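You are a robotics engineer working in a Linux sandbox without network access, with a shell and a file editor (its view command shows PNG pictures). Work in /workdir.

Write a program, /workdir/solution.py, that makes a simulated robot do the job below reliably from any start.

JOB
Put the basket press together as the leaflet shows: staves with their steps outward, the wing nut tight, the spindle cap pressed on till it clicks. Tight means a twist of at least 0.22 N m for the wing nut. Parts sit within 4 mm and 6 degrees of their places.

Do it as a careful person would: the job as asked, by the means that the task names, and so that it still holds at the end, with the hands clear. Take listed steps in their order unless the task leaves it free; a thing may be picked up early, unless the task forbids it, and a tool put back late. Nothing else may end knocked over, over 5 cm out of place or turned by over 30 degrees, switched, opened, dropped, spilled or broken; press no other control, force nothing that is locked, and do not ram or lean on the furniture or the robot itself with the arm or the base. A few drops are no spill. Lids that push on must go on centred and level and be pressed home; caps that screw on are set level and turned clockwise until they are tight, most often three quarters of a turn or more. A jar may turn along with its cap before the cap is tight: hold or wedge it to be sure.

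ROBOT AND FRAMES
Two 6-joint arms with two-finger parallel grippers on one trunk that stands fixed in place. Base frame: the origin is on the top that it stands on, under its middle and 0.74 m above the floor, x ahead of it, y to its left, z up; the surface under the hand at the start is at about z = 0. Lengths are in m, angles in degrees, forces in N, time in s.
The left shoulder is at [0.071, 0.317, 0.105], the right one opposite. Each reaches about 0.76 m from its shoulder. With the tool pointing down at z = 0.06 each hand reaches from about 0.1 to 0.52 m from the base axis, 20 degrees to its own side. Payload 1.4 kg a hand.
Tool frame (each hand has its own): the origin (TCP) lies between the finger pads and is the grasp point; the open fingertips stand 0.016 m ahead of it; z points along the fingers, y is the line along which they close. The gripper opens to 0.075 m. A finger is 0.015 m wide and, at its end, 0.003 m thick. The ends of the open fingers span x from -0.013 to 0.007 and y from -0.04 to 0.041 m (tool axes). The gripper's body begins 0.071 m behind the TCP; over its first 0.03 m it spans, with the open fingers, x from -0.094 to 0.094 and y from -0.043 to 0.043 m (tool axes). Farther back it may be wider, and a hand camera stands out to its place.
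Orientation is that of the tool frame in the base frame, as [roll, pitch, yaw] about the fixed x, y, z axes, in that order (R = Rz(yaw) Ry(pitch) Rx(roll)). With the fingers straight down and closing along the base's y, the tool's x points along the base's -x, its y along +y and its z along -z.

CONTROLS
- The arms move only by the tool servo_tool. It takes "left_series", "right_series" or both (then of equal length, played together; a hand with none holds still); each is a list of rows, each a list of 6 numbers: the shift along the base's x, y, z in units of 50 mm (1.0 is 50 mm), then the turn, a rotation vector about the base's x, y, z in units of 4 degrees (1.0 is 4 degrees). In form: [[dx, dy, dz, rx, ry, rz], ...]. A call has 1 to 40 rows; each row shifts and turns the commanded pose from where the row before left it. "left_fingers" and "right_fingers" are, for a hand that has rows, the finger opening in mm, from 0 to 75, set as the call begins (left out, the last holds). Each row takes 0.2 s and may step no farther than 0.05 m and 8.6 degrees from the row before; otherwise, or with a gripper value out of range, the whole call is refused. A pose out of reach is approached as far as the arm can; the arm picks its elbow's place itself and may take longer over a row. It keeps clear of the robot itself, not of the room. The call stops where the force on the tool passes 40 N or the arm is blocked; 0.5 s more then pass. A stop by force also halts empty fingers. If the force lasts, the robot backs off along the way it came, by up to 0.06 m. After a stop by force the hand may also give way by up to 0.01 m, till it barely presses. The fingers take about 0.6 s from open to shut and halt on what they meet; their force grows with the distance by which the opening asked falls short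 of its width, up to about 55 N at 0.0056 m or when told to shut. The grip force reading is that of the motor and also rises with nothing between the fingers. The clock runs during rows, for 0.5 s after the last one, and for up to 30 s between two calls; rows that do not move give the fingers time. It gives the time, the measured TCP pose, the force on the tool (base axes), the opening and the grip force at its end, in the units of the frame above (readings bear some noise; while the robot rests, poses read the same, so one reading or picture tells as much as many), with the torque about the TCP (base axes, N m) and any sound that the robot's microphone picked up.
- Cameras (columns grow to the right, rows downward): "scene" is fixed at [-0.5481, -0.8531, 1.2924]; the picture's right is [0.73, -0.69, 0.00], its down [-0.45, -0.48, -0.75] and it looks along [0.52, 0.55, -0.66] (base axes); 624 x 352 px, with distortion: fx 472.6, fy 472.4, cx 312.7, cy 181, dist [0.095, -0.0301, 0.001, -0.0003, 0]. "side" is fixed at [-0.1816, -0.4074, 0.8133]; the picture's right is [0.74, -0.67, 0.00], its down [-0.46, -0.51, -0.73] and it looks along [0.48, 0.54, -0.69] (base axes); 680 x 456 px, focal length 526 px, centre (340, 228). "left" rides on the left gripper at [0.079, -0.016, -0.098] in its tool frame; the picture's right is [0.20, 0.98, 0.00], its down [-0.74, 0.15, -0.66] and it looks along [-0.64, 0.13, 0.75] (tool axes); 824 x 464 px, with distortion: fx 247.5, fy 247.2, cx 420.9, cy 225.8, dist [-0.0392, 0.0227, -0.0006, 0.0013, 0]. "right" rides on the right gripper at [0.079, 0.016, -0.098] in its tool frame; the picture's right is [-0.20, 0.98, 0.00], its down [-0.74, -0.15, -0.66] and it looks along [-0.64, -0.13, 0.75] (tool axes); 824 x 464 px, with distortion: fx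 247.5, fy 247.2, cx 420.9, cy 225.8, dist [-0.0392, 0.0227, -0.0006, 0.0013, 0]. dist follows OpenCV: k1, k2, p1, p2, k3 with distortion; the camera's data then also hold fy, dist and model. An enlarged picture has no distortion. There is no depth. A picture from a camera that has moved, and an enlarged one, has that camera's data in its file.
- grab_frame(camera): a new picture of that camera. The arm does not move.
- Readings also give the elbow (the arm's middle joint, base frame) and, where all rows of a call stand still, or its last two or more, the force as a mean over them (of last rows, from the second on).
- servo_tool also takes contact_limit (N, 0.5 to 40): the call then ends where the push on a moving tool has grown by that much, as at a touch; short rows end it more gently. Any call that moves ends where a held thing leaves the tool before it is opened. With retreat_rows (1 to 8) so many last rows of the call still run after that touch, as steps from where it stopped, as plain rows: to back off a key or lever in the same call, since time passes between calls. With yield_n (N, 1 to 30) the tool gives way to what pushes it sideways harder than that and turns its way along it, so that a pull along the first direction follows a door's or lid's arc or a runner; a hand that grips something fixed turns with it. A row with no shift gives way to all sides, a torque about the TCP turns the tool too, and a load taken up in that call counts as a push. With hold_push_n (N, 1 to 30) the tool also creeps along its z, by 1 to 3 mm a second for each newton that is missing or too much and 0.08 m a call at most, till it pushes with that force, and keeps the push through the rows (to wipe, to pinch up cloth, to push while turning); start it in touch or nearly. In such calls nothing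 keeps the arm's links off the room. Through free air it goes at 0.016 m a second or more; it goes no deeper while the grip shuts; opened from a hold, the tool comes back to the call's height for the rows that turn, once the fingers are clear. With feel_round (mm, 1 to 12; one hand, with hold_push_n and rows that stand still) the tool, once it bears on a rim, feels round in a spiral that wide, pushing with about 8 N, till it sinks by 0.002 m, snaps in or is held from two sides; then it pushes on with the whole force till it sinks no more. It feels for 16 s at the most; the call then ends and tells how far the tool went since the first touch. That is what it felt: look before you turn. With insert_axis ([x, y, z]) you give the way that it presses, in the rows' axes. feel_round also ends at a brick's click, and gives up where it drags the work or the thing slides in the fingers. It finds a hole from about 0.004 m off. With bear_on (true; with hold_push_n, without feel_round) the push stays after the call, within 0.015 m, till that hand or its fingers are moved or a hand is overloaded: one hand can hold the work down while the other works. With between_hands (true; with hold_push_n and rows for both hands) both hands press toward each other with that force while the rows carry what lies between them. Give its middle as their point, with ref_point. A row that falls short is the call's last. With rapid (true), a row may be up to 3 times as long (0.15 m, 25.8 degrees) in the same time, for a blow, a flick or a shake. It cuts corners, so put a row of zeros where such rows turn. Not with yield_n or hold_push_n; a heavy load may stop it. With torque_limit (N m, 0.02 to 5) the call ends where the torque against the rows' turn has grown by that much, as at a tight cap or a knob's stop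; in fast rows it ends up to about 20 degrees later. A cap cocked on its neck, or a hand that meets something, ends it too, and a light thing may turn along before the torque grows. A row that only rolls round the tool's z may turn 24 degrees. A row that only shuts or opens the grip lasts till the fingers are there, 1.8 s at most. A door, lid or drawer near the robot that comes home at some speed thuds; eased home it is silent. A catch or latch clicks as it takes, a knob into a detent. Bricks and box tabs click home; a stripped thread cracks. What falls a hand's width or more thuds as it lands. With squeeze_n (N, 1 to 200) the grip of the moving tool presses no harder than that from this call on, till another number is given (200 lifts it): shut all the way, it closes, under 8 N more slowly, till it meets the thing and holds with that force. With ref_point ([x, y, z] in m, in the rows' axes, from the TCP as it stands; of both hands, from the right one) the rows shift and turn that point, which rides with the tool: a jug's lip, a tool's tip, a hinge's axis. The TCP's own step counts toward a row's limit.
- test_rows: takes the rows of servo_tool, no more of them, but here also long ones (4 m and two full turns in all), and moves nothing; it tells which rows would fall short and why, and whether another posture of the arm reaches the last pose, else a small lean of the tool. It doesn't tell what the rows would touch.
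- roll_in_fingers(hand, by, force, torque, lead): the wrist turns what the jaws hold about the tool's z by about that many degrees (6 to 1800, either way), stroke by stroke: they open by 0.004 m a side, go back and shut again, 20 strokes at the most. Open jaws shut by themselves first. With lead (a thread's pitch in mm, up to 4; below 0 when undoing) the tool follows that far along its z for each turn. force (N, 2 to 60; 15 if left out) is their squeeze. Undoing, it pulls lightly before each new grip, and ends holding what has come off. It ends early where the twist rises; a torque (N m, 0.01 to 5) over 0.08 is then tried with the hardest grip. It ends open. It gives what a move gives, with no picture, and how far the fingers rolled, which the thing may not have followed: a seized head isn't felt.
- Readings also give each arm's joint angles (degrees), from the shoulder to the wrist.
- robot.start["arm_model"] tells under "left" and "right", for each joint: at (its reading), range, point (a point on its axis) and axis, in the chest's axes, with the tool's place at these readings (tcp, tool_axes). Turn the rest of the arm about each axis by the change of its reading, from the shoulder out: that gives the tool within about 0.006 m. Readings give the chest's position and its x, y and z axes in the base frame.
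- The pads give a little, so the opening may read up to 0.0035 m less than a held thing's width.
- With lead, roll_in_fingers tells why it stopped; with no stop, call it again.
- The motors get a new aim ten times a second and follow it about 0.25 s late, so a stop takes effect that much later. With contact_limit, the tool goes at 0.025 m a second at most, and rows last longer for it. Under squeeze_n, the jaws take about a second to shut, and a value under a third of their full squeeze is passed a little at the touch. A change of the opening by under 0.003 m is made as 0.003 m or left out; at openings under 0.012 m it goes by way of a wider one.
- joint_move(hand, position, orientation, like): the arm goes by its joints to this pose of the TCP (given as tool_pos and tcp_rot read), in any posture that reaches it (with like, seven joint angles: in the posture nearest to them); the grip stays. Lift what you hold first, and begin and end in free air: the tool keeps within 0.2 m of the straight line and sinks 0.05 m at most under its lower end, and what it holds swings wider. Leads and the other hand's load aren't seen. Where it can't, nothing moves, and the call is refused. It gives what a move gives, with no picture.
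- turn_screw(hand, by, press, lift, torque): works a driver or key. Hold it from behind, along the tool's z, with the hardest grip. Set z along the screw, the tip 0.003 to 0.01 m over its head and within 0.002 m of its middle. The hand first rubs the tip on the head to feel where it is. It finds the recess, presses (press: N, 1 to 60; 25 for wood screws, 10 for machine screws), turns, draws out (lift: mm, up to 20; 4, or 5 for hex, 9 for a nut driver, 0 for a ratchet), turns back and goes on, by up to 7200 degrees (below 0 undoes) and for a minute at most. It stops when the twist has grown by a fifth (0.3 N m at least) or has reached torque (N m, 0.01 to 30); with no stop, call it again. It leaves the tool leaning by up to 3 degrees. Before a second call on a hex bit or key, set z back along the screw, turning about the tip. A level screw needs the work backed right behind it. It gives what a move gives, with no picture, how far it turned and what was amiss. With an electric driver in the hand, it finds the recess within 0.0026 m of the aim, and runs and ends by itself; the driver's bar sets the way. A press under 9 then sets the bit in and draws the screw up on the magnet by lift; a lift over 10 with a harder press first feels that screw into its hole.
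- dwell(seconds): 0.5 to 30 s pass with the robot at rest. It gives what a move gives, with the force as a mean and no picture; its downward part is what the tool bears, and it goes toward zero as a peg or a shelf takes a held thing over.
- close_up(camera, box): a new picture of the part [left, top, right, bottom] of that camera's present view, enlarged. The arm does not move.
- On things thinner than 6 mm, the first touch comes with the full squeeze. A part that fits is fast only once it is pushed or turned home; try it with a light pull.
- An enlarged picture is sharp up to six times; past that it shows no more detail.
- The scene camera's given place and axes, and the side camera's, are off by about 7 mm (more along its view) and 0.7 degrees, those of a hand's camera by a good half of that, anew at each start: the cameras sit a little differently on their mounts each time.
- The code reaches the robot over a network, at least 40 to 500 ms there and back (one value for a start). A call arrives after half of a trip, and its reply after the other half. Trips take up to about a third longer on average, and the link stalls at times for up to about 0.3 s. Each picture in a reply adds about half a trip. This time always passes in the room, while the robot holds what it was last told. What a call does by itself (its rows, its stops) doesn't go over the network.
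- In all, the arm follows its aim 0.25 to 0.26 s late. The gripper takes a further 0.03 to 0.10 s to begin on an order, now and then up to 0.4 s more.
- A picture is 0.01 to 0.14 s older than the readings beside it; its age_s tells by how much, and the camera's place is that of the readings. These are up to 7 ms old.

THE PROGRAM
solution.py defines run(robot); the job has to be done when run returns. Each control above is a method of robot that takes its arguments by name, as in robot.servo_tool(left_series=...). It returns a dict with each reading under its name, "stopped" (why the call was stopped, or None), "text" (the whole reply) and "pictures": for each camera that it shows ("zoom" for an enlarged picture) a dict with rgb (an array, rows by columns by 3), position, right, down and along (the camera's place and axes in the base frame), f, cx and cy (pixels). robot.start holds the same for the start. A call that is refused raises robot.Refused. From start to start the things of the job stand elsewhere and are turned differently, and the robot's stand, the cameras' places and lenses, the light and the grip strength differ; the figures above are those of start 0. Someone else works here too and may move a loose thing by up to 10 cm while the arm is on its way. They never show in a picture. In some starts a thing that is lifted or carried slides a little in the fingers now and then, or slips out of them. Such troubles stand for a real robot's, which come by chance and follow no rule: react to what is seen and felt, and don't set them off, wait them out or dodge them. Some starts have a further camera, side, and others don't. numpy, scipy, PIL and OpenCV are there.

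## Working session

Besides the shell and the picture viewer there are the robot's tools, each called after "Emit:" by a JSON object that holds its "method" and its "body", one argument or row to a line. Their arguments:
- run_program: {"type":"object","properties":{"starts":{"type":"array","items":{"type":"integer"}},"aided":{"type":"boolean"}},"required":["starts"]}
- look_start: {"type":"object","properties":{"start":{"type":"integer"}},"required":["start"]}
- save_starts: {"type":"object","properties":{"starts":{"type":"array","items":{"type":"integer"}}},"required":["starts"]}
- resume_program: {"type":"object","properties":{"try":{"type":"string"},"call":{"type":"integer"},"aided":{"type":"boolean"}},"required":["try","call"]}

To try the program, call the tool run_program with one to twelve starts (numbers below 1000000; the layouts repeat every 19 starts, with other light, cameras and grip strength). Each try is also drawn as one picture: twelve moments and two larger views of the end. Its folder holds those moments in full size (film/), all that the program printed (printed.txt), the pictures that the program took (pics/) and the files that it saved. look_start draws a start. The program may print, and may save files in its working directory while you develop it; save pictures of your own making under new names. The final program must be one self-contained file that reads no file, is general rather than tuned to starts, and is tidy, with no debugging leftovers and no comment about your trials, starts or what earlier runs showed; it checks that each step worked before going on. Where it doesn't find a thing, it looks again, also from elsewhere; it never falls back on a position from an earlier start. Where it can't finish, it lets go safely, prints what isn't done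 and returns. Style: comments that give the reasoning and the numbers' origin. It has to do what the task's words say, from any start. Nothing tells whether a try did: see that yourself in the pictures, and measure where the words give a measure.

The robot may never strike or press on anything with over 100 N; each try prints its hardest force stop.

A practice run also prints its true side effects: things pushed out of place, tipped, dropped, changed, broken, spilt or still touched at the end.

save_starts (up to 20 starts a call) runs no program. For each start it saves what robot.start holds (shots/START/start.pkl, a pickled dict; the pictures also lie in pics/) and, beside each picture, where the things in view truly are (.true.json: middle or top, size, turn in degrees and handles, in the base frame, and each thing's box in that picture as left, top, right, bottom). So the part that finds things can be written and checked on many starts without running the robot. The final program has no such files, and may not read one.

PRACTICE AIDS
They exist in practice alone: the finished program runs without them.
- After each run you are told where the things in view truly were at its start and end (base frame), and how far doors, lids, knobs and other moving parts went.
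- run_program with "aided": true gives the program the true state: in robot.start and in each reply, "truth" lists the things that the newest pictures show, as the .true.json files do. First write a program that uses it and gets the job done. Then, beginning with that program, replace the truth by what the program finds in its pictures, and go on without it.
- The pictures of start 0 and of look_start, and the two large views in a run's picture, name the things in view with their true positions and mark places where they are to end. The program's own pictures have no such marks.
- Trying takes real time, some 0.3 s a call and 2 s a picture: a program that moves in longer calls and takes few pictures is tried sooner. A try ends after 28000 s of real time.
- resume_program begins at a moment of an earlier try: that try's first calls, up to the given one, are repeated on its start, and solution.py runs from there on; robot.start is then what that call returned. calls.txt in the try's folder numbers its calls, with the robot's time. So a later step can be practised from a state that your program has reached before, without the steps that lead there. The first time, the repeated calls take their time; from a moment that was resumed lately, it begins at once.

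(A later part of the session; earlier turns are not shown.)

```bash
cd /workdir; cat src/f_plan.py src/g_handle.py
```

```text
# ---------------------------------------------------------------------------
# Choosing an arm and a grip that serve both to pick a part up and to set it down.
# ---------------------------------------------------------------------------

class Grip:
    """The tool's pose in a part's frame, and the width between the pads."""

    def __init__(self, T, width):
        self.T, self.width = T, width


def grips(width, leans, heights, at=0.0, azimuths=(0,)):
    """Grips that close along a part's y, over x = at, with the pads' ends at these heights (all mm).

    With a positive lean the tool points toward the part's +x and has its camera underneath.
    """
    found = []
    for lean in leans:
        T = rot_y(180 - lean)
        lowest = apply(T, np.array([(6, 0, 15), (-7.5, 0, 15)]) * MM)[:, 2].min()
        pad = apply(T, (0, 0, 8 * MM))
        found += [Grip(rot_z(azimuth) @ shift(at * MM * np.sign(lean) - pad[0], 0, height * MM - lowest) @ T,
                       width * MM) for height in heights for azimuth in azimuths]
    return found


class Part(Thing):
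    """A loose part of the kit."""

    def __init__(self, name, shape, period, seat, grips, falls=(), righting=(), entry=SPINDLE_TOP, play=1.5):
        super().__init__(name, shape, None, period, falls)
        self.last = None            # where to begin looking if it goes missing
        self.gripped = None         # its pose in the tool frame when it was last gripped
        self.seat = seat * MM       # the height of its foot once it is in place
        self.grips = grips
        self.righting = righting    # further grips, to stand it up again after a fall
        self.entry = entry * MM     # the height at which its foot first meets the press
        self.play = play * MM       # how far off it may be lined up there


def kit():
    """The parts in the leaflet's order."""
    steep, slanted = (-45, -35, -25, -15, 0, 15, 25, 35, 45), (-60, -45, 45, 60)
    lug = (-45, -35, 35, 40, 45, 50)
    return [
        Part("drain plate", plate_shape(38, 3, 12, 22, 6.7), 0, DISH_FLOOR,
             grips(24, (-50, -46, -42, -38, -34, 45, 50, 54), (6, 10)), (), grips(24, (-20, 0, 25), (6,))),
        *(Part("stave", stave_shape(), 360, DISH_FLOOR,
               grips(8.6, (10, 15, 20, 25, 30, 36), (76,), azimuths=(90, -90)),
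               [rot_y(-90), rot_y(96), rot_x(90), rot_x(-90)],
               grips(31, slanted, (55,), -4, (0, 180)) + grips(8.6, slanted, (72,), azimuths=(90, -90)),
               SOCKET_TOP, 1.0) for _ in range(8)),
        Part("wide hoop", hoop_shape(57.5, 60.3, 80.5), 180, 68, grips(10, lug, (2,), -73)),
        Part("narrow hoop", hoop_shape(53, 55.8, 76.4), 180, 104, grips(10, lug, (2,), -69)),
        Part("press plate", plate_shape(40, 9, 12.9, 88, 7.5), 0, 58, grips(25.6, (-55, -45, 35, 45, 55), (64, 72)),
             [rot_y(109)], grips(25.6, (-85, -70, 75, 85), (56,))),
        Part("thrust collar", ring_shape(17, 10, 6.7), 0, 146, grips(34, steep, (1.5,)), [rot_y(90)]),
        Part("wing nut", nut_shape(), 180, 166.5, grips(25, steep, (3,)),
             [rot_y(19) @ rot_x(90), rot_y(-19) @ rot_x(90), rot_x(180)],
             grips(57.3, (-135, *slanted, 135), (9,), azimuths=(90,))),
        Part("spindle cap", cap_shape(), 0, 178.5, grips(18, (15, 20, 25, 30), (7,)), [rot_y(90), rot_y(180)],
             grips(18, (-135, *slanted, 135), (3,), -3), play=0.5)]


# A carry that is more strained than this is not tried.
HOPELESS = 15
# What it counts to put a part down on the way and take it afresh.
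REGRIP = 4


def strain(scene, arm, poses, heights, opening, skip):
    """How awkward it is to hold the tool at these heights over each pose: about 1 with room to
    spare, and without bound toward a joint's limit or a collision."""
    poses = np.array([shift(z=h) for h in heights]) @ np.reshape(poses, (-1, 1, 4, 4))
    q = arm.solve(poses)
    room = arm.room(q).reshape(poses.shape[:2])
    clear = np.zeros(room.shape)
    # A hand that points upward has no place on a table.
    reached = (room > 1).all(1) & (poses[:, 0, 2, 2] < 0)
    if reached.any():
        clear[reached] = scene.clearance(arm, q.reshape(*room.shape, 6)[reached].reshape(-1, 6),
                                         min(opening, 0.075), skip, True).reshape(-1, len(heights))
    again = sum(np.linalg.norm(q - failed, axis=1) < 30 * DEG for which, failed in scene.shunned if which is arm)
    return (4 / np.maximum(room - 1, 1e-3) + 3 / np.maximum(clear / MM - 0.5, 1e-3)
            + 4 * (again + np.zeros(len(q))).reshape(room.shape))


def pick_strain(scene, arm, part, poses, width, gone=()):
    return strain(scene, arm, poses, (0, 0.012), width + 0.014, [part, *gone]).max(1)


def place_strain(scene, arm, part, poses, width, seat):
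    """The same for going down to a seat, and how far above it the hand has to let go."""
    top = max(part.entry - seat[2, 3], 0) + 0.008
    heights = np.linspace(0, top, 2 + int(top / 0.01))
    steps = strain(scene, arm, poses, heights, width + 0.006, [part])
    # A height costs the worst that is met on the way down to it, and the drop that is left.
    cost = np.maximum.accumulate(steps[:, ::-1], 1)[:, ::-1]
    cost[:, 1:] += np.where(heights < top - 0.08, 2 + heights / 0.02, np.inf)[1:]
    return cost.min(1), heights[cost.argmin(1)]


class Plan:
    """One carry: the arm, its grip on the part, and the part's poses at either end."""

    def __init__(self, strain, arm, part, grip, source, goal, drop=0.0, final=True):
        self.strain, self.arm, self.part, self.grip = strain, arm, part, grip
        self.source, self.goal, self.drop = source, goal, drop
        self.final = final  # whether the goal is on the press


def on_press(scene, T):
    return np.linalg.norm((T - scene.press.T)[:2, 3]) < 0.06 and T[2, 3] > 0.025


def resting_places(scene, part, fallen=False):
    """Poses in which the part could be put down: free slots of the rack, or bare spots of the table."""
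    others = scene.placed(part)
    if part.name == "stave":
        return np.array([T for T in scene.rack.T @ SLOTS
                         if all(np.linalg.norm((T - other.T)[:3, 3]) > 0.02 for other in others)])
    spots = grid((0.12, 0.5), (-0.3, 0.56), 0.03).reshape(-1, 3)
    for thing in others:
        spots = spots[thing.shape.distance(apply(inverse(thing.T), spots + UP * 3 * MM)) > part.radius + 0.022]
    # Spots before the press are within reach of both arms.
    spots = spots[np.argsort(np.linalg.norm(spots - scene.press.T[:3, 3] * (0.6, 0.4, 0), axis=1))]
    upright_ones = part.attitudes(30)
    return np.array([shift(*p) @ attitude for p in spots[:60:2] for attitude in upright_ones]
                    + [shift(*p) @ attitude for p in spots[:60:15] if fallen
                       for attitude in part.attitudes(30, True)[len(upright_ones):]])


def plan_carry(scene, part, seats):
    """The least strained way to take a part to its seat, which it may enter in any of these poses.

    Where no grip serves well at both ends, this is the first leg, to a place where it is taken afresh.
    """
    fallen, sources = tilt_of(part.T) > 30, part.T @ part.turns()
    holds = [(arm, grip) for arm in scene.arms for grip in [*part.grips, *part.righting]]
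    picks = np.array([place_strain(scene, arm, part, sources @ grip.T, grip.width, part.T)[0]
                      if on_press(scene, part.T) else pick_strain(scene, arm, part, sources @ grip.T, grip.width)
                      for arm, grip in holds])
    places, drops = np.full((2, len(holds), len(seats)), np.inf)
    for k, (arm, grip) in enumerate(holds):
        if grip in part.grips:
            places[k], drops[k] = place_strain(scene, arm, part, seats @ grip.T, grip.width, seats[0])
    # For each hold, the strain that is still to come once the part is in the hand.
    onward, stands = places.min(1), resting_places(scene, part, fallen)
    if (picks.min(1) + onward).min() > REGRIP + 3 and len(stands):
        poses = stands[:, None] @ part.turns()
        there = np.array([pick_strain(scene, arm, part, poses @ grip.T, grip.width)
                          for arm, grip in holds]).reshape(len(holds), *poses.shape[:2])
        for _ in range(3 if fallen else 1):
            by_way = there.min(2) + (there.min(2) + onward[:, None]).min(0) + REGRIP * (2 - stands[:, 2, 2])
            onward = np.minimum(onward, by_way.min(1))
    k = (picks.min(1) + onward).argmin()
    (arm, grip), i = holds[k], picks[k].argmin()
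    if max(picks[k, i], onward[k] / 3) > HOPELESS:
        raise Trouble(f"no hand can take the {part.name} to its seat")
    if onward[k] == places[k].min():
        j = places[k].argmin()
        return Plan(picks[k, i] + onward[k], arm, part, grip, sources[i], seats[j], drops[k, j])
    j = by_way[k].argmin()
    return Plan(picks[k, i] + onward[k], arm, part, grip, sources[i], poses[j, there[k, j].argmin()], final=False)


def plan_stave(scene, staves, seats):
    """The next stave to carry, such that each of the others still has a socket that suits it."""
    arm, holds = scene.left, np.array([grip.T for grip in staves[0].grips])
    width = staves[0].grips[0].width
    standing = [stave for stave in staves if tilt_of(stave.T) < 30]
    plans = []
    if standing:
        now, later = (np.array([pick_strain(scene, arm, stave, upright(stave.T) @ holds, width, gone)
                                for stave in standing]) for gone in ((), standing))
        places = np.array([place_strain(scene, arm, staves[0], seat @ holds, width, seat)[0] for seat in seats])
        best = np.minimum((later[:, None] + places).min(2), 2 * HOPELESS)
        for i, j in zip(*linear_sum_assignment(best)):
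            k, stave = (now[i] + places[j]).argmin(), standing[i]
            plan = Plan(now[i, k] + places[j, k], arm, stave, stave.grips[k], upright(stave.T), seats[j])
            if plan.strain < HOPELESS:
                plans.append((plan.strain - 0.9 * best[i, j], plan))
    return min(plans, key=lambda pair: pair[0])[1] if plans else plan_carry(scene, staves[0], np.array(seats))


# ---------------------------------------------------------------------------
# Picking up and setting down.
# ---------------------------------------------------------------------------

def nearest_turn(part, T, like):
    """Of the poses that look the same as T, the one whose heading is nearest to that of like."""
    angle = yaw_of(inverse(T) @ like)
    return T @ rot_z(angle - wrap(angle, part.period) if part.period else angle)


def take_hold(scene, plan):
    """Close the fingers on a resting part by the planned grip. Gives the tool's pose."""
    arm, part, grip = plan.arm, plan.part, plan.grip
    opening, part.last = min(grip.width + 0.016, 0.075), part.middle()
    scene.park(scene.other(arm))
    if abs(arm.opening - opening) > 3 * MM:
        arm.grip(opening)
    way = scene.way_out(arm, plan.source @ grip.T, 0.008)
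    # This posture counts as one that failed until the fingers are about the part.
    scene.shunned.append((arm, arm.solve(way[0])[0]))
    scene.travel(arm, arm.solve(way[-1])[0])
    if not inspect(scene, arm, part):
        part.T = None
        raise Trouble(f"the {part.name} is not where it was")
    seen = nearest_turn(part, part.T, plan.source)
    heading = rot_z(yaw_of(seen @ inverse(plan.source))) @ plan.source
    goal = pose(heading[:3, :3], seen[:3, 3]) @ grip.T
    way = [goal @ inverse(way[0]) @ T for T in way[::-1]]
    if arm.room(arm.solve(way)).min() < -2 or not arm.allows(arm.solve(way)):
        raise Trouble(f"the {arm.hand} arm cannot get down to the {part.name}")
    arm.settle(way[0], 3 * MM, arm.line(way[0]))
    stopped = arm.settle(goal, 1.2 * MM, way)
    if not stopped:
        scene.shunned.pop()
        arm.grip(0)
    print("  gripped", part.name, round(arm.opening / MM, 1), show(gap(goal, arm.T)))
    # The pads give, so the opening reads up to 3.5 mm less than the width.
    if stopped or not -4 * MM < arm.opening - grip.width < 3 * MM:
        part.T = None
        arm.grip(opening)
        arm.follow(way[::-1])
        raise Trouble(f"the fingers did not close on the {part.name}: {stopped or 'the width is wrong'}")
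    part.T, part.gripped = None, inverse(grip.T)
    arm.held = (part, part.gripped)
    return goal


def lift(scene, arm, T):
    """Raise the load from tool pose T into the open; off the spindle it goes straight up."""
    part, held = arm.held
    straight = part.entry + 5 * MM - (T @ held)[2, 3] if on_press(scene, T @ held) else 0
    way = scene.way_out(arm, T, max(straight, 0.02))
    stopped = arm.settle(way[-1], 8 * MM, way)
    if stopped:
        raise Trouble(f"the {part.name} does not lift: {stopped}")


def look_at_load(scene, arm, also=np.zeros((0, 3))):
    """Find how the part sits in the fingers, from a close-up that also takes in these points."""
    part, held = arm.held
    picture = arm.picture(np.vstack([part.outline(arm.T @ held), also]), 0.012)
    pads = shift(z=8 * MM)

    def fitted(spread, starts):
        load, rest = Link(pads, spread), Link(inverse(pads) @ part.gripped)
        view = scene.view(arm, picture, None, [Item(part.shape, Link(arm.T), load, rest)])
        fit = best_fit([view], load, [T @ inverse(rest.T) for T in starts], (1.5, 1, 0.5, 0.25))
        return fit.score(), load.T @ rest.T

    # Seen end on, a part fits many poses about equally well, so it counts as sitting much as it
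    # was gripped unless the picture clearly shows that it slid or swung in the plane of the pads.
    score, T = fitted((1, 0.7, 1, 0.5, 0.7, 0.5), [part.gripped, held])
    view = scene.view(arm, picture)
    slides = grid((-0.018, 0.018), (-0.018, 0.018), MM)[..., (0, 2, 1)]
    swings = [about(pads[:3, 3], (0, angle * DEG, 0)) @ held for angle in np.arange(-12, 13, 1.5)]
    maps = edge_maps(view, 0.7 * view.scale(part.middle(arm.T @ held)))
    scores = np.array([sweep(view, maps, part.shape, arm.T @ swung, slides.reshape(-1, 3) @ arm.T[:3, :3].T)
                       for swung in swings]).reshape(len(swings), *slides.shape[:2])
    slid_score, slid = fitted((8, 1, 8, 1, 8, 1), [T] + [shift(*slides[i, j]) @ swings[scores[:, i, j].argmax()]
                                                         for i, j in peaks(scores.max(0), 3, 3)])
    print("  load", round(score, 2), show(gap(pads, T @ inverse(part.gripped) @ pads)), round(slid_score, 2), show(gap(pads, slid @ inverse(part.gripped) @ pads)))
    if slid_score > score + 0.05:
        score, T, part.gripped = slid_score, slid, slid
    # True fits score 0.45 to 0.8.
    if score < 0.38:
        raise Trouble(f"the {part.name} cannot be made out in the fingers")
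    arm.held = (part, T)
    return picture


def look_at_base(scene, arm, base, close_up):
    """The change that takes true poses to those that the arm's model needs hereabouts, from how
    the press or the rack shows. Where the close-up has too little of it, a wider picture is taken."""
    part, held = arm.held
    for wide in (False, True):
        hand = Link(arm.T, (1.5, 1.5, 2, 0.6, 0.6, 0.4))
        items = [Item(part.shape, hand, Link(held), fitted=False, margin=MM), Item(base.shape, Link(base.T))]
        view = scene.view(arm, arm.picture(base.outline()) if wide else close_up, hand, items, [base])
        offsets = grid((-0.006, 0.006), (-0.006, 0.006), 0.75 * MM) @ chain_pose(view.chain)[:3, :3].T
        maps = edge_maps(view, 0.6 * view.scale(base.middle()))
        scores = sweep(view, maps, base.shape, base.T, offsets.reshape(-1, 3))
        starts = [shift(*-offsets[i, j]) @ arm.T for i, j in peaks(scores.reshape(offsets.shape[:2]), 2, 3)]
        fit = best_fit([view], hand, [arm.T] + starts)
        print("  base", round(fit.score(), 2), round(fit.seen()), show(hand.offset()))
        if fit.score() > 0.4 and fit.seen() > 30:
            return arm.T @ inverse(hand.T)
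    return np.eye(4)


def line_up(scene, arm, base, target):
    """Hold the part at the target pose, looking and correcting in turn. Gives the tool's pose for it."""
    part = arm.held[0]
    below = apply(target, [(x, y, -0.025) for x in (-0.02, 0.02) for y in (-0.02, 0.02)])
    for _ in range(5):
        change = look_at_base(scene, arm, base, look_at_load(scene, arm, below))
        now = inverse(change) @ arm.T @ arm.held[1]
        goal = change @ nearest_turn(part, target, now) @ inverse(arm.held[1])
        error = gap(now, nearest_turn(part, target, now))
        print("  error", show(error))
        if np.linalg.norm(error[:2]) < part.play and abs(error[2]) < 2 * MM and np.linalg.norm(error[3:]) < DEG:
            return goal
        way = scene.way_out(arm, goal)[::-1] if np.linalg.norm(error[:3]) > 0.012 else [goal]
        arm.settle(goal, 1.2 * MM, arm.line(way[0]) + way[1:])
    if np.linalg.norm(error[:3]) + 0.06 * np.linalg.norm(error[3:]) > 5 * MM:
        raise Trouble(f"the {part.name} cannot be lined up")
    return goal


def foot_height(arm):
    return (arm.T @ arm.held[1])[2, 3]


def guided(arm):
    """Whether the load is so far down the spindle that it has nothing left to catch on."""
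    part, held = arm.held
    return "plate" in part.name and 0.03 < foot_height(arm) < THREAD_TOP * MM - 0.016


def dab(arm, T):
    """Lift a part that has caught at pose T and set it on again, ever farther around, till it sinks.

    Gives the shift at which it did, or None. Dragged sideways, it would stick and swing in the fingers.
    """
    caught = foot_height(arm)
    for radius, count in ((0, 1), (1.3 * MM, 6), (2.6 * MM, 9), (3.9 * MM, 12)):
        for angle in np.arange(count) * 2 * math.pi / count:
            aside = shift(radius * math.cos(angle), radius * math.sin(angle))
            poses = [shift(z=h * MM) @ aside @ T for h in (3, 3, 3, 3, 2, 1, 0, 0, 0, 0, 0)]
            arm.press(poses, (0, 0, 0, 0, 0, 0, 1, 2, 3, 3, 3), np.r_[np.ones(10) * 1.2, 0])
            print("  dab", aside[:2, 3] / MM, show(gap(T @ arm.held[1], arm.T @ arm.held[1])), arm.force)
            if caught - foot_height(arm) > 2.2 * MM:
                return aside
    return None


def lower(arm, top, depth, push):
    """Go down from pose top, shaking so that nothing sticks. Tells how much of the depth is left."""
    done, usual_lag, start = 0.0, 0.0, (top @ arm.held[1])[2, 3]
    while done < depth + push + usual_lag - 0.5 * MM:
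        # The command never gets far ahead, so a part that catches is pressed with a few newtons only.
        depths = np.minimum(done + np.minimum(np.arange(1, 8), 4) * 2 * MM, depth + push + usual_lag)
        if arm.follow([shift(z=-d) @ top for d in depths], np.r_[np.ones(6) * 1.2, 0]):
            break
        done, sunk = depths[-1], start - foot_height(arm)
        print("  down", round(done / MM, 1), show(gap(shift(z=-done) @ top @ arm.held[1], arm.T @ arm.held[1])), arm.force)
        if sunk > depth - 3.5 * MM:
            continue
        if done - sunk < usual_lag + 3 * MM:
            usual_lag = (usual_lag + done - sunk) / 2
            continue
        aside = None if guided(arm) else dab(arm, shift(z=-sunk - usual_lag) @ top)
        if aside is None:
            break
        top, done = aside @ top, start - foot_height(arm) + usual_lag
    return depth - start + foot_height(arm)


def release(scene, arm, part, place):
    """Let go of a part that should now be at this place, and look at it on the way up."""
    arm.held, part.T, part.last = None, place, place[:3, 3]
    arm.follow([arm.T] * 3, np.r_[1, 1, 0])
    arm.grip(arm.opening + 0.01)
    way = scene.way_out(arm, arm.T, 0.016)
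    arm.follow(way[:6], 1.0)
    found = inspect(scene, arm, part, 4 * MM)
    if way[6:]:
        arm.follow(way[6:])
    if not (found or inspect(scene, arm, part)):
        part.T = None
    print("  released", part.name, None if part.T is None else show(gap(place, part.T)))


def insert(scene, arm, base, seat, drop=0.0):
    """Carry the load over its seat on the press or in the rack, and lower it to so far above it.

    Where it catches, it starts afresh from the top.
    """
    part = arm.held[0]
    height = part.entry + 3 * MM - part.seat
    way = scene.way_out(arm, shift(z=height) @ seat @ inverse(arm.held[1]))
    scene.travel(arm, arm.solve(way[-1])[0])
    for attempt in range(3):
        top = line_up(scene, arm, base, shift(z=height) @ seat)
        left = lower(arm, top, height - drop, 0 if drop else 4 * MM)
        print("  left", round(left / MM, 1))
        # A long bore can bind on the spindle in the soft wrist; let go, it slides the rest of the way.
        if left < 4 * MM or guided(arm) and left + drop < 0.04 + 0.02 * attempt:
            return
        arm.follow(arm.line(top) + [top] * 3, 1.0)
    raise Trouble(f"the {part.name} does not go down to its seat")


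def set_down(scene, arm, place):
    """Put the held part down on the table, or into the rack."""
    part, above = arm.held[0], shift(z=0.02) @ place
    if part.name == "stave" and tilt_of(place) < 30:
        insert(scene, arm, scene.rack, place)
    else:
        scene.travel(arm, arm.solve(scene.way_out(arm, above @ inverse(arm.held[1]))[-1])[0])
        with contextlib.suppress(Trouble):
            look_at_load(scene, arm)
        way = scene.way_out(arm, above @ inverse(arm.held[1]))[::-1]
        arm.settle(way[-1], 1.5 * MM, arm.line(way[0]) + way[1:])
        lower(arm, way[-1], 0.02, 2 * MM)
    release(scene, arm, part, place)


def put_aside(scene, arm):
    """Put down the part that the hand should hold, if it is still there."""
    part, held = arm.held
    arm.held, part.last = None, arm.T[:3, 3]
    arm.grip(0)
    # The thinnest grip, on a stave, reads 7 mm.
    if arm.opening > 4 * MM:
        arm.held = (part, held)
        lift(scene, arm, arm.T)
        places = (resting_places(scene, part, True)[:, None] @ part.turns()).reshape(-1, 4, 4)
        costs = pick_strain(scene, arm, part, places @ inverse(held), arm.opening) - REGRIP * places[:, 2, 2]
        set_down(scene, arm, places[costs.argmin()])


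def free_hand(scene, arm):
    """Leave the hand empty and drawn back, whatever it was doing."""
    for _ in range(2):
        with contextlib.suppress(Trouble):
            if arm.held:
                put_aside(scene, arm)
    if arm.held:
        # It cannot be carried anywhere, so it is lowered onto whatever lies below.
        arm.follow(arm.line(shift(z=-foot_height(arm)) @ arm.T), contact_limit=6)
        arm.held = None
    if scene.clearance(arm, arm.q)[0] < 0.02:
        arm.grip(arm.opening + 0.01)
        arm.follow(scene.way_out(arm, arm.T, 0.008))
    scene.park(arm)
```

```bash
cd /workdir; cat src/h_fasten.py src/i_job.py dev/dbg.py dev/off.py dev/q1.py dev/q2.py dev/lay.py dev/fake.py
```

```text
# ---------------------------------------------------------------------------
# The wing nut and the cap.
# ---------------------------------------------------------------------------

# The wrist cannot stand upright over the spindle, so the leaning hand circles it.
HEADINGS = np.arange(0, 360, 5)


def circling_strain(scene, arm, nut, grip, openings):
    """The strain of holding the nut by this grip, at each heading about the spindle."""
    poses = shift(*nut.T[:3, 3]) @ spins(2, HEADINGS * DEG) @ grip.T
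    return np.max([strain(scene, arm, poses, (0,), opening, [nut])[:, 0] for opening in openings], axis=0)


def worst_ahead(costs, degrees):
    """For each heading, the worst cost met on turning clockwise so far."""
    return np.max([np.roll(costs, k) for k in range(degrees // 5 + 1)], axis=0)


def wind(arm, nut, degrees, step, limit):
    """Turn the gripped nut clockwise in steps, until the twist passes the limit (N m).

    Gives the degrees turned and the twists that were read.
    """
    top, done, twists = shift(z=-1.5 * MM) @ arm.T, 0, []
    while done < degrees and not (twists and twists[-1] > limit):
        angles = np.minimum(done + step * np.array([0.5, 1, 1, 1]), degrees)
        if arm.follow([about(nut.T[:3, 3], -UP * a * DEG) @ top for a in angles], np.r_[1, 1, 1, 0]):
            raise Trouble("the hand was stopped while turning the wing nut")
        done = angles[-1]
        twists.append(arm.torque[2] + np.cross(arm.T[:3, 3] - nut.T[:3, 3], arm.force)[2])
    arm.follow([arm.T] * 3, np.r_[1, 1, 0])
    print("  wind", round(done), np.array(twists), round(arm.opening / MM, 1))
    return done, twists


def run_down(scene, nut):
    """Spin the nut down till it meets the collar, by quarter turns: by its hub and its wing tips in turn."""
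    options = [(worst_ahead(circling_strain(scene, arm, nut, grip, (0.025, 0.075)), 110), arm, grip)
               for arm in scene.arms for grip in grips(25, (35, 40, 45), (7,))]
    costs, arm, grip = min(options, key=lambda option: option[0].min())
    if costs.min() > HOPELESS:
        raise Trouble("no hand can circle the wing nut")
    last = HEADINGS[costs.argmin()] - 105
    hold = lambda heading: shift(*nut.T[:3, 3]) @ rot_z(heading) @ grip.T
    next_heading = lambda: last + 12 + (yaw_of(nut.T) - last - 12) % 90
    scene.park(scene.other(arm))
    # Wide open, the fingers pass round the wings with 9 mm to spare.
    arm.grip(0.075)
    heading, idle = next_heading(), [0.08]
    way = scene.way_out(arm, hold(heading), 0.008)[::-1]
    scene.travel(arm, arm.solve(way[0])[0])
    arm.follow(way)
    # The thread is some 10 mm long with a pitch of 1.5 mm: 27 quarter turns.
    for _ in range(36):
        if not inspect(scene, arm, nut, 5 * MM):
            raise Trouble("the wing nut is not on the spindle")
        first = heading + wrap(yaw_of(nut.T) - heading, 90)
        first = first if abs(first - heading) < 8 else next_heading()
        arm.settle(hold(first), 1.5 * MM, [hold(h) for h in np.linspace(heading, first, 1 + int(abs(first - heading) / 5))])
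        arm.grip(0)
        # Wing tips slip from the pads at some 0.5 N m, so this grip ends at the first resistance.
        limit = np.median(idle) + 0.2
        turned, twists = wind(arm, nut, first - last, 10, limit)
        arm.grip(0.075)
        nut.T, idle = nut.T @ rot_z(-turned), idle + twists
        if twists[-1] > limit:
            break
        heading = next_heading()
        arm.follow([hold(h) for h in np.linspace(last, heading, 16)])
    inspect(scene, arm, nut, 5 * MM)
    arm.follow(scene.way_out(arm, arm.T, 0.008))
    return np.median(idle)


def tighten(scene, nut, idle):
    """Twist the nut well past the 0.22 N m that is asked for, since the twist is only reckoned
    from the motors. Tells whether it stood that."""
    # By the hub, the wings catch on the fingers once the hand is 25 degrees ahead of the nut.
    # The wing tips serve where no arm can reach round to that, but they slip at 0.7 N m.
    ways = [(25, skew, 36 + skew, 0.55, abs(skew + 10) / 50) for skew in (-20, -10, 0, 10, 20)]
    ways.append((57.3, 90, 18, 0.42, 4))
    plans = []
    for arm in scene.arms:
        for lean in (35, 45, 55):
            for width, skew, degrees, twist, dislike in ways:
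                grip = grips(width, (lean,), (5 if width < 50 else 7,), azimuths=(skew,))[0]
                costs = worst_ahead(circling_strain(scene, arm, nut, grip, (grip.width, grip.width + 0.016)), degrees)
                for source in upright(nut.T) @ nut.turns():
                    cost = costs[round(yaw_of(source) / 5) % len(HEADINGS)] + dislike
                    plans.append((Plan(cost, arm, nut, grip, source, source), degrees, idle + twist))
    plan, degrees, limit = min(plans, key=lambda option: option[0].strain)
    if plan.strain > 2 * HOPELESS:
        raise Trouble("no hand can take the wing nut")
    arm = plan.arm
    nut.T, arm.held = take_hold(scene, plan) @ arm.held[1], None
    turned, twists = wind(arm, nut, degrees, 1.5, limit)
    release(scene, arm, nut, nut.T @ rot_z(-min(turned, 5)))
    return max(twists) > limit


def screw_nut(scene, nut):
    """One go at screwing the nut down. Tells whether it is tight."""
    if nut.T is None:
        find_again(scene, nut, seats_for(scene, nut)[:1])
    stood = tighten(scene, nut, run_down(scene, nut))
    print("  nut", stood, None if nut.T is None else show(gap(scene.press.T, nut.T)))
    # Down on the collar its foot is at 156 mm; a twist from higher up is a jam.
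    return stood and nut.T is not None and nut.T[2, 3] < 0.161


def press_home(arm):
    """Push the held part straight down, harder and harder, till it clicks."""
    T, force, clicked = arm.T, 0, lambda: "snap" in arm.heard or "click" in arm.heard
    # Push fits take up to 25 N; the robot stops by itself at 40.
    while not clicked() and force < 38 and arm.force[2] < 32:
        force += 3
        if arm.press([T] * 4, force, np.r_[1, 1, 1, 0]):
            break
        print("  push", force, arm.force, clicked())
    arm.press([T] * 8, np.linspace(force, 0, 8), 0)
    if not clicked():
        raise Trouble(f"the {arm.held[0].name} does not click")


# ---------------------------------------------------------------------------
# The job.
# ---------------------------------------------------------------------------

def seats_for(scene, part):
    """All poses in which a part of this kind is in its place."""
    if part.name == "stave":
        turns = spins(2, np.arange(0, 360, 45) * DEG) @ shift(SOCKET_CIRCLE * MM)
    else:
        # The leaflet shows the hoops' lugs square to the spout; all else goes on at any turn.
        turns = spins(2, np.arange(90, 450, 180 if "hoop" in part.name else 7.5) * DEG)
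    return scene.press.T @ shift(z=part.seat) @ turns


def sits_at(part, seat):
    """Whether a part was seen in this seat. The spindle or socket holds it sideways to a
    millimetre, so across the table the test only has to allow for the sighting's error."""
    error = np.abs(gap(seat, nearest_turn(part, part.T, seat)))
    return error[:2].max() < 6 * MM and error[2] < 4 * MM and error[3:].max() < 4 * DEG


def seat_next(scene, parts):
    """Make one carry toward putting these like parts in place. Tells whether all are there."""
    seats = seats_for(scene, parts[0])
    for part in parts:
        if part.T is None:
            find_again(scene, part, seats)
    is_cap = parts[0].name == "spindle cap"
    loose = [part for part in parts if not any(sits_at(part, seat) for seat in seats)
             or is_cap and not scene.clicked]
    if not loose:
        return True
    if len(parts) > 1:
        plan = plan_stave(scene, loose, [seat for seat in seats if not any(sits_at(p, seat) for p in parts)])
    else:
        plan = plan_carry(scene, parts[0], seats)
    tell(plan)
    arm, plan.arm.heard = plan.arm, ""
    lift(scene, arm, take_hold(scene, plan))
    if not plan.final:
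        set_down(scene, arm, plan.goal)
        return False
    insert(scene, arm, scene.press, plan.goal, plan.drop)
    if is_cap:
        press_home(arm)
        scene.clicked = True
    release(scene, arm, plan.part, plan.goal)
    return False


def persist(scene, step, what, rounds):
    """Repeat a step till it tells that it is done. After a mishap it begins again with free hands."""
    for _ in range(rounds):
        try:
            if step(scene, what):
                return
        except Trouble as trouble:
            print("Beginning again, since", trouble)
            for arm in sorted(scene.arms, key=lambda arm: scene.clearance(arm, arm.q)[0]):
                free_hand(scene, arm)
    raise Trouble(f"it did not work in {rounds} rounds")


def steps_of(parts):
    """The leaflet's steps: what each is called, its function, what it works on, and its rounds."""
    steps = []
    for name in dict.fromkeys(part.name for part in parts):
        alike = [part for part in parts if part.name == name]
        steps.append((f"fitting the {name}" + "s" * (len(alike) > 1), seat_next, alike, len(alike) + 10))
        if name == "wing nut":
            steps.append(("tightening the wing nut", screw_nut, alike[0], 6))
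    return steps


def run(robot):
    scene, parts = Scene(robot), kit()
    steps = steps_of(parts)
    try:
        find_press(scene)
        find_kit(scene, parts)
        while steps:
            persist(scene, *steps[0][1:])
            steps.pop(0)
    except Trouble as trouble:
        print(f"Stopping, since {trouble}. Not done:", ", ".join(step[0] for step in steps))
    for arm in scene.arms:
        try:
            free_hand(scene, arm)
        except Trouble as trouble:
            print(f"The {arm.hand} hand is not drawn back, since {trouble}")
    if not steps:
        print("The press is put together.")


# ===== dev harness =====
import pickle, time, os
np.set_printoptions(precision=2, suppress=True, linewidth=170)
def show(d): return np.r_[d[:3]/MM, d[3:]/DEG]
class Log:
    def __init__(s, robot, n=0):
        s.r=robot; s.start=robot.start; s.Refused=robot.Refused; s.n=n; s.t=0
    def __getattr__(s, name):
        if name.startswith('__'): raise AttributeError(name)
        def f(**k):
            r=getattr(s.r,name)(**k); s.n+=1; s.t=r.get('time_s',s.t); s.last=r
            if r.get('stopped'): print(f'  [{s.n}] stopped:',r['stopped'])
            for line in r['text'].split('\n'):
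                if not line.startswith(('left_','right_','time_s','chest','left joints','right joints','stops so far','stopped in')) and name not in('grab_frame','close_up','test_rows') and line.strip() and 'truth' not in line: print(f'  [{s.n}] text:',line[:300])
            return r
        return f
def draw(view, fit=None):
    im=view.picture['rgb'][:,:,::-1].copy()
    for t in view.traces():
        t.search(4); t.match(max(.8,.3*t.scale()))
        for u,s in zip(t.at,t.support): cv2.circle(im,tuple(int(x) for x in u*16),12,(0,255,0) if s>.2 else(255,0,255),-1,cv2.LINE_AA,4)
    return im
NO=[0]
def snap(view,label):
    im=draw(view); cv2.putText(im,label,(5,18),0,.55,(0,255,255),2); NO[0]+=1
    cv2.imwrite(f'v{LOG.n:04d}_{NO[0]:03d}.jpg',im,[cv2.IMWRITE_JPEG_QUALITY,88])
_best=best_fit
def best_fit(views,link,starts,widths=(2,1,.5,.25)):
    f=_best(views,link,starts,widths)
    for v in views: snap(v,f'{LOG.n} score {f.score():.2f} seen {f.seen():.0f}')
    return f
def truth(robot):
    th={}
    for t in robot.start['truth']: th.setdefault(t['name'],[]).append(t)
    return th
def _enc(o):
    return o
def save(scene,name):
    for a in scene.arms: a.reply=None
    import copyreg,io
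    class P(pickle.Pickler):
        def persistent_id(s,o):
            if o is scene.robot: return 'robot'
            if isinstance(o,type) and globals().get(o.__name__) is o: return 'cls:'+o.__name__
    P(open(f'state_{name}_{LOG.n}.pkl','wb')).dump(scene);print('saved',name,LOG.n)
def load(path,robot):
    class U(pickle.Unpickler):
        def persistent_load(s,k): return robot if k=='robot' else globals()[k[4:]]
    return U(open(path,'rb')).load()
def seed(scene,robot):
    th={}
    for t in robot.start['truth']: th[(t['name'],tuple(t['centre']))]=t
    W=scene.press.T@shift(-.35,-.15);print('gauge',W[:2,3]/MM,yaw_of(W))
    parts=scene.parts=kit();S=[t for t in th.values() if t['name']=='beech stave'];c=np.mean([t['centre'] for t in S],0)
    for p in parts:
        if p.name=='stave':
            t=S.pop();a=t['yaw']+90;p.T=W@shift(*t['centre'][:2],.006)@rot_z(a)@shift(-4.25*MM)
        else:
            t=[t for t in th.values() if t['name']==p.name][0];p.T=W@shift(*t['centre'][:2])@rot_z(t['yaw'])
    scene.rack=Thing('rack',rack_shape(),W@shift(*c[:2])@rot_z(a+90));scene.things+=parts+[scene.rack]
    scene.things.remove(scene.beyond);scene.floor=0
    wall=Shape();wall.prism(*([(0,y,0),(96,y,265),(190,y,0)] for y in(-350,300)));scene.things.append(Thing('leaflet',wall,shift(.55,.15)))
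def lean(G): return -math.degrees(math.asin(np.clip(G[2,0],-1,1)))
def tell(p): print(f'[{LOG.n} {LOG.t:.0f}s] plan',p.part.name,p.arm.hand,'lean',round(lean(p.grip.T)),'strain',round(p.strain,1),'drop',round(p.drop/MM),'yaws',round(yaw_of(p.source)),round(yaw_of(p.goal)),'' if p.final else f'STAGE {p.goal[:3,3]/MM} tilt {tilt_of(p.goal):.0f}',f'cpu {time.process_time():.0f}')
def _tinit(s,*a):
    Exception.__init__(s,*a);print(f'  [{LOG.n}] TROUBLE',*a)
Trouble.__init__=_tinit
def keep(arm,picture): pickle.dump((arm.hand,arm.reading,arm.opening,picture),open(f'wide_{LOG.n}.pkl','wb'))
def refresh(scene):
    for t in scene.things:
        if not isinstance(t,Part): t.__init__(t.name,press_shape() if t.name=='press' else rack_shape() if t.name=='rack' else t.shape,t.T,t.period)
    for p,n in zip(scene.parts,kit()):
        T,last=p.T,getattr(p,'last',None);p.__dict__.update(n.__dict__);p.T=T;p.last=last
    scene.__dict__.setdefault('shunned',[]);scene.__dict__.setdefault('clicked',False)
    for a in scene.arms: a.heard='';a.linkage.limits[0,2]=20*DEG
def resume(robot,path):
    global LOG
    LOG=robot=Log(robot,int(path.split('_')[-1][:-4]));scene=load('/workdir/runs/'+path,robot);refresh(scene);return scene

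import traceback,sys
NOTES=[]
def _tinit(s,*a):
    Exception.__init__(s,*a);print(f'  [{LOG.n}] TROUBLE',*a);NOTES.append(f'{LOG.n}:'+str(a[0])[4:48])
Trouble.__init__=_tinit
_seat_next=seat_next
def seat_next(scene,parts):
    save(scene,parts[0].name.replace(' ',''));return _seat_next(scene,parts)
_screw=screw_nut
def screw_nut(scene,nut):
    save(scene,'screw');return _screw(scene,nut)
_kit=find_kit
def find_kit(scene,parts):
    scene.parts=parts;save(scene,'cal');_kit(scene,parts)
def finish(): print(' '*2500,f'{LOG.t:.0f}s cpu {time.process_time():.0f}',NOTES[:8])
def go_on(scene,first=0):
    for s in steps_of(scene.parts)[first:]: persist(scene,*s[1:])
    for a in scene.arms: free_hand(scene,a)
_run=run
def guarded(f):
    def run(robot):
        try: f(robot)
        except Exception as e: traceback.print_exc(file=sys.stdout);NOTES.append('EXC '+repr(e)[:80])
        finish()
    return run
@guarded
def run(robot):
    global LOG
    LOG=Log(robot);_run(LOG)
import sys,pickle,glob,os,time
sys.path.insert(0,'/workdir/dev')
import core
from core import *
np.set_printoptions(precision=2,suppress=True,linewidth=170)
def show(d): return np.r_[d[:3]/MM,d[3:]/DEG]
class Fake: pass
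def load(path,robot=None):
    robot=robot or Fake()
    class U(pickle.Unpickler):
        def persistent_load(s,k): return robot if k=='robot' else getattr(core,k[4:])
    return U(open(path,'rb')).load()
def draw(view):
    im=view.picture['rgb'][:,:,::-1].copy()
    for t in view.traces():
        t.search(4); t.match(max(.8,.3*t.scale()))
        for u,s in zip(t.at,t.support): cv2.circle(im,tuple(int(x) for x in u*16),12,(0,255,0) if s>.2 else(255,0,255),-1,cv2.LINE_AA,4)
    return im
def mont(ims,cols,sc=1,path='/workdir/pics/m.png'):
    ims=[cv2.resize(i,None,fx=sc,fy=sc,interpolation=cv2.INTER_AREA) for i in ims]
    H=max(i.shape[0] for i in ims);W=max(i.shape[1] for i in ims);rows=(len(ims)+cols-1)//cols
    M=np.zeros((H*rows,W*cols,3),np.uint8)
    for k,i in enumerate(ims):M[k//cols*H:k//cols*H+i.shape[0],k%cols*W:k%cols*W+i.shape[1]]=i
    cv2.imwrite(path,M)
from scipy.spatial import cKDTree
def dimfit(views,items,fn,P,free,widths=(1,.7,.5,.35,.25,.2,.2),sd=1.5):
    p0=dict(P)
    for w in widths:
        s=fn(**P)
        for it in items: it.shape=s
        f=Fit(views,(w,));n=6*len(f.slots);N=n+len(free);H=np.zeros((N,N));b=np.zeros(N)
        for link,k in f.slots.items(): H[6*k:6*k+6,6*k:6*k+6]=link.weight;b[6*k:6*k+6]=-link.weight@link.offset()
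        pert={}
        for j,k in enumerate(free):
            H[n+j,n+j]=sd**-2;b[n+j]=-(P[k]-p0[k])/sd**2;Q=dict(P);Q[k]+=1e-4;pert[k]=fn(**Q)
        for t in f.traces:
            away,trust=t.match(t.sigma);ww=trust*np.minimum(t.length,5)/20/t.sigma**2
            J=np.zeros((len(away),N));J[:,:n]=t.rows(f.slots);T=chain_pose(t.item.chain);eye=apply(inverse(T),chain_pose(t.view.chain)[:3,3])
            if t.item in items:
                base=t.item.shape.edges_from(eye)[0];idx=cKDTree(base).query(t.points)[1];g=t.gradient()@T[:3,:3]
                for j,k in enumerate(free):
                    q=pert[k].edges_from(eye)[0]
                    if len(q)==len(base): J[:,n+j]=(g*(q-base)[idx]).sum(1)/1e-4
            H+=J.T@(J*ww[:,None]);b+=J.T@(ww*away)
        C=np.linalg.inv(H);d=C@b
        for link,k in f.slots.items(): link.T=link.T@pose(turn(d[6*k+3:6*k+6]),d[6*k:6*k+3])
        for j,k in enumerate(free): P[k]+=d[n+j]
    s=fn(**P)
    for it in items: it.shape=s
    print(', '.join(f'{k}={P[k]:.2f}({math.sqrt(C[n+j,n+j]):.2f})' for j,k in enumerate(free)))
    return Fit(views,(.2,))
import json
def pic(path):
    p=json.load(open(path[:-4]+'.json'));p['rgb']=cv2.imread(path)[:,:,::-1].copy();return p
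def at_picture(arm,p,opening=None):
    """put the arm where it stood for this picture (zoom pictures look along other axes)"""
    arm.picture=lambda *a,**k:p
def pics_of(run):
    """call number -> picture file"""
    ns=[int(l.split()[0]) for l in open(f'/workdir/runs/{run}/calls.txt') if 'close_up' in l or 'grab_frame' in l]
    fs=sorted((f for f in glob.glob(f'/workdir/runs/{run}/pics/*.png') if '/000_' not in f),key=lambda f:int(f.split('/')[-1].split('_')[0]))
    return dict(zip(ns[len(ns)-len(fs):],fs))
from off import *
sc=load('/workdir/runs/032_start7/state_thrustcollar_639.pkl')
p=[p for p in sc.parts if p.name=='thrust collar'][0]
pl=plan_carry(sc,p,seats_for(sc,p));arm=pl.arm;T=pl.source@pl.grip.T;q=arm.solve(T)
print(arm.hand,q/DEG,T[:3,3],T[:3,2],arm.linkage.foot,arm.linkage.lengths,arm.linkage.out)
F=arm.frames(q)
for f in F: print(f[0,:3,3])
b,r=arm.balls(q)
for t in sc.placed(p): print(t.name,t.T[:3,3],((t.shape.distance(apply(inverse(t.T),b[0]))-r)/MM)[3:].min(),((t.shape.distance(apply(inverse(t.T),b[0]))-r)/MM)[3:].argmin()+3)
print(b[0]/MM)
from off import *
from scipy.optimize import minimize
D=[d for d in pickle.load(open('/workdir/runs/036_start5/guard.pkl','rb')) if 'another posture' not in d[3]]
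sc=load('/workdir/runs/032_start5/state_widehoop_439.pkl');arm=sc.left
R=np.array([d[1] for d in D]);bad=np.array(['short' in d[3] for d in D])
F=arm.linkage.frames(R);tool=F[-1];foot=arm.linkage.foot
def P(p): return (tool@np.r_[np.array(p)*MM,1])[:,:3]/MM
f=foot/MM
def model(p):
    hx,z0,z1,t,hx2,bx,by,h, cx,cy,cz,tc,tu,r2=p
    def box(W): return np.linalg.norm(np.c_[np.maximum(np.abs(W[:,0]-f[0])-bx,0),np.maximum(np.abs(W[:,1]-f[1])-by,0),np.maximum(W[:,2]-h,0)],axis=1)
    d1=np.min([box(P((hx+(hx2-hx)*s,0,z0+(z1-z0)*s))) for s in np.linspace(0,1,6)],axis=0)-t
    C=P((cx,cy,cz));d2=box(C)-tc
    U=np.einsum('nji,nj->ni',F[1][:,:3,:3],C-F[1][:,:3,3]/MM);d3=np.linalg.norm(np.c_[U[:,:2],np.minimum(U[:,2],0)],axis=1)-tu
    return np.minimum(d1,np.minimum(d2,d3)),d1,d2,d3
def loss(p): return np.logaddexp(0,np.where(bad,1,-1)*model(p)[0]/2).clip(0,6).sum()
for p0 in ([0,0,-100,60,0,30,30,100,80,-16,-110,30,70,0],[-30,-30,-120,80,-30,10,10,80,80,-16,-110,50,60,0],[0,-20,-100,50,-20,36,80,50,80,-16,-120,30,70,0]):
    r=minimize(loss,p0,method='Powell',options=dict(maxiter=12));m=model(r.x);print(r.x.round(),round(r.fun),((m[0]<0)!=bad).sum(),np.argmin(m[1:],0)[bad].tolist().count(0),np.percentile(m[0][bad],[90,97,100]))
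from off import *
import json
def layout(s):
    st=pickle.load(open(f'/workdir/shots/{s}/start.pkl','rb'));r=Fake();r.start=st;sc=Scene(r)
    th={}
    for f in glob.glob(f'/workdir/shots/{s}/pics/*.true.json'):
        for t in json.load(open(f))['things']: th[(t['name'],tuple(t['centre']))]=t
    sc.press=Thing('press',press_shape(),shift(.35,.15));sc.things.append(sc.press)
    parts=kit();S=[t for t in th.values() if t['name']=='beech stave']
    c=np.mean([t['centre'] for t in S],0)
    for p in parts:
        if p.name=='stave':
            t=S.pop();a=t['yaw']+90;p.T=shift(*t['centre'][:2],.006)@rot_z(a)@shift(-4.25*MM)
            assert p.T[:2,0]@(p.T[:2,3]-c[:2])>0
        else:
            t=[t for t in th.values() if t['name']==p.name][0];p.T=shift(*t['centre'][:2])@rot_z(t['yaw'])
    sc.rack=Thing('rack',rack_shape(),shift(*c[:2])@rot_z(a+90));sc.things+=parts+[sc.rack]
    for arm in sc.arms: arm.reading=arm.command=np.array([35*np.sign(arm.linkage.foot[1]),-25,80,88,0,0])*DEG
    return sc,parts
def lean(G): return -math.degrees(math.asin(np.clip(G[2,0],-1,1)))
from lay import *
import core
class FakeRobot:
    class Refused(Exception): pass
    def __init__(s,sc):
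        s.sc=sc;s.T={a.hand:a.linkage.frames(a.reading[None])[-1][0] for a in sc.arms};s.w={'left':.075,'right':.075};s.rows=0;s.width=0;s.worst=1
    def test_rows(s,**k): return {'text':'ok'}
    def servo_tool(s,**k):
        r={'stopped':None,'text':''}
        for h in s.T:
            for row in k.get(h+'_series',[]):
                assert np.linalg.norm(row[:3])<=1.0001 and np.linalg.norm(row[3:])*4<=8.6,row
                s.T[h]=moved(s.T[h],np.array(row)*([.05]*3+[4*DEG]*3));s.rows+=1
            if h+'_fingers' in k: s.w[h]=max(k[h+'_fingers']*MM,s.width-MM)
            r[h+'_tool_pos']=s.T[h][:3,3];r[h+'_tcp_rot']=Rotation.from_matrix(s.T[h][:3,:3]).as_euler('xyz',degrees=True)
            r[h+'_gripper_width']=s.w[h];r[h+'_force']=r[h+'_ft_torque']=[0,0,0]
        return r
def setup(s,seed=0):
    sc,parts=layout(s);rg=np.random.default_rng(seed*100+s)
    if seed:
        for a in sc.arms: a.errors[3:6]=rg.uniform(-5,5,3)*DEG;a.errors[6:10]=rg.uniform(0,3,4)*DEG
    sc.parts=parts;sc.robot=FakeRobot(sc)
    for a in sc.arms: a.robot=sc.robot
    wall=Shape();wall.prism(*([(0,y,0),(96,y,265),(190,y,0)] for y in(-350,200)));sc.things.append(Thing('leaflet',wall,shift(.55,.15)))
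    core.inspect=lambda *a,**k:True
    core.look_at_load=lambda *a,**k:np.eye(4)
    core.print=lambda *a,**k:None
    core.show=show
    return sc
```

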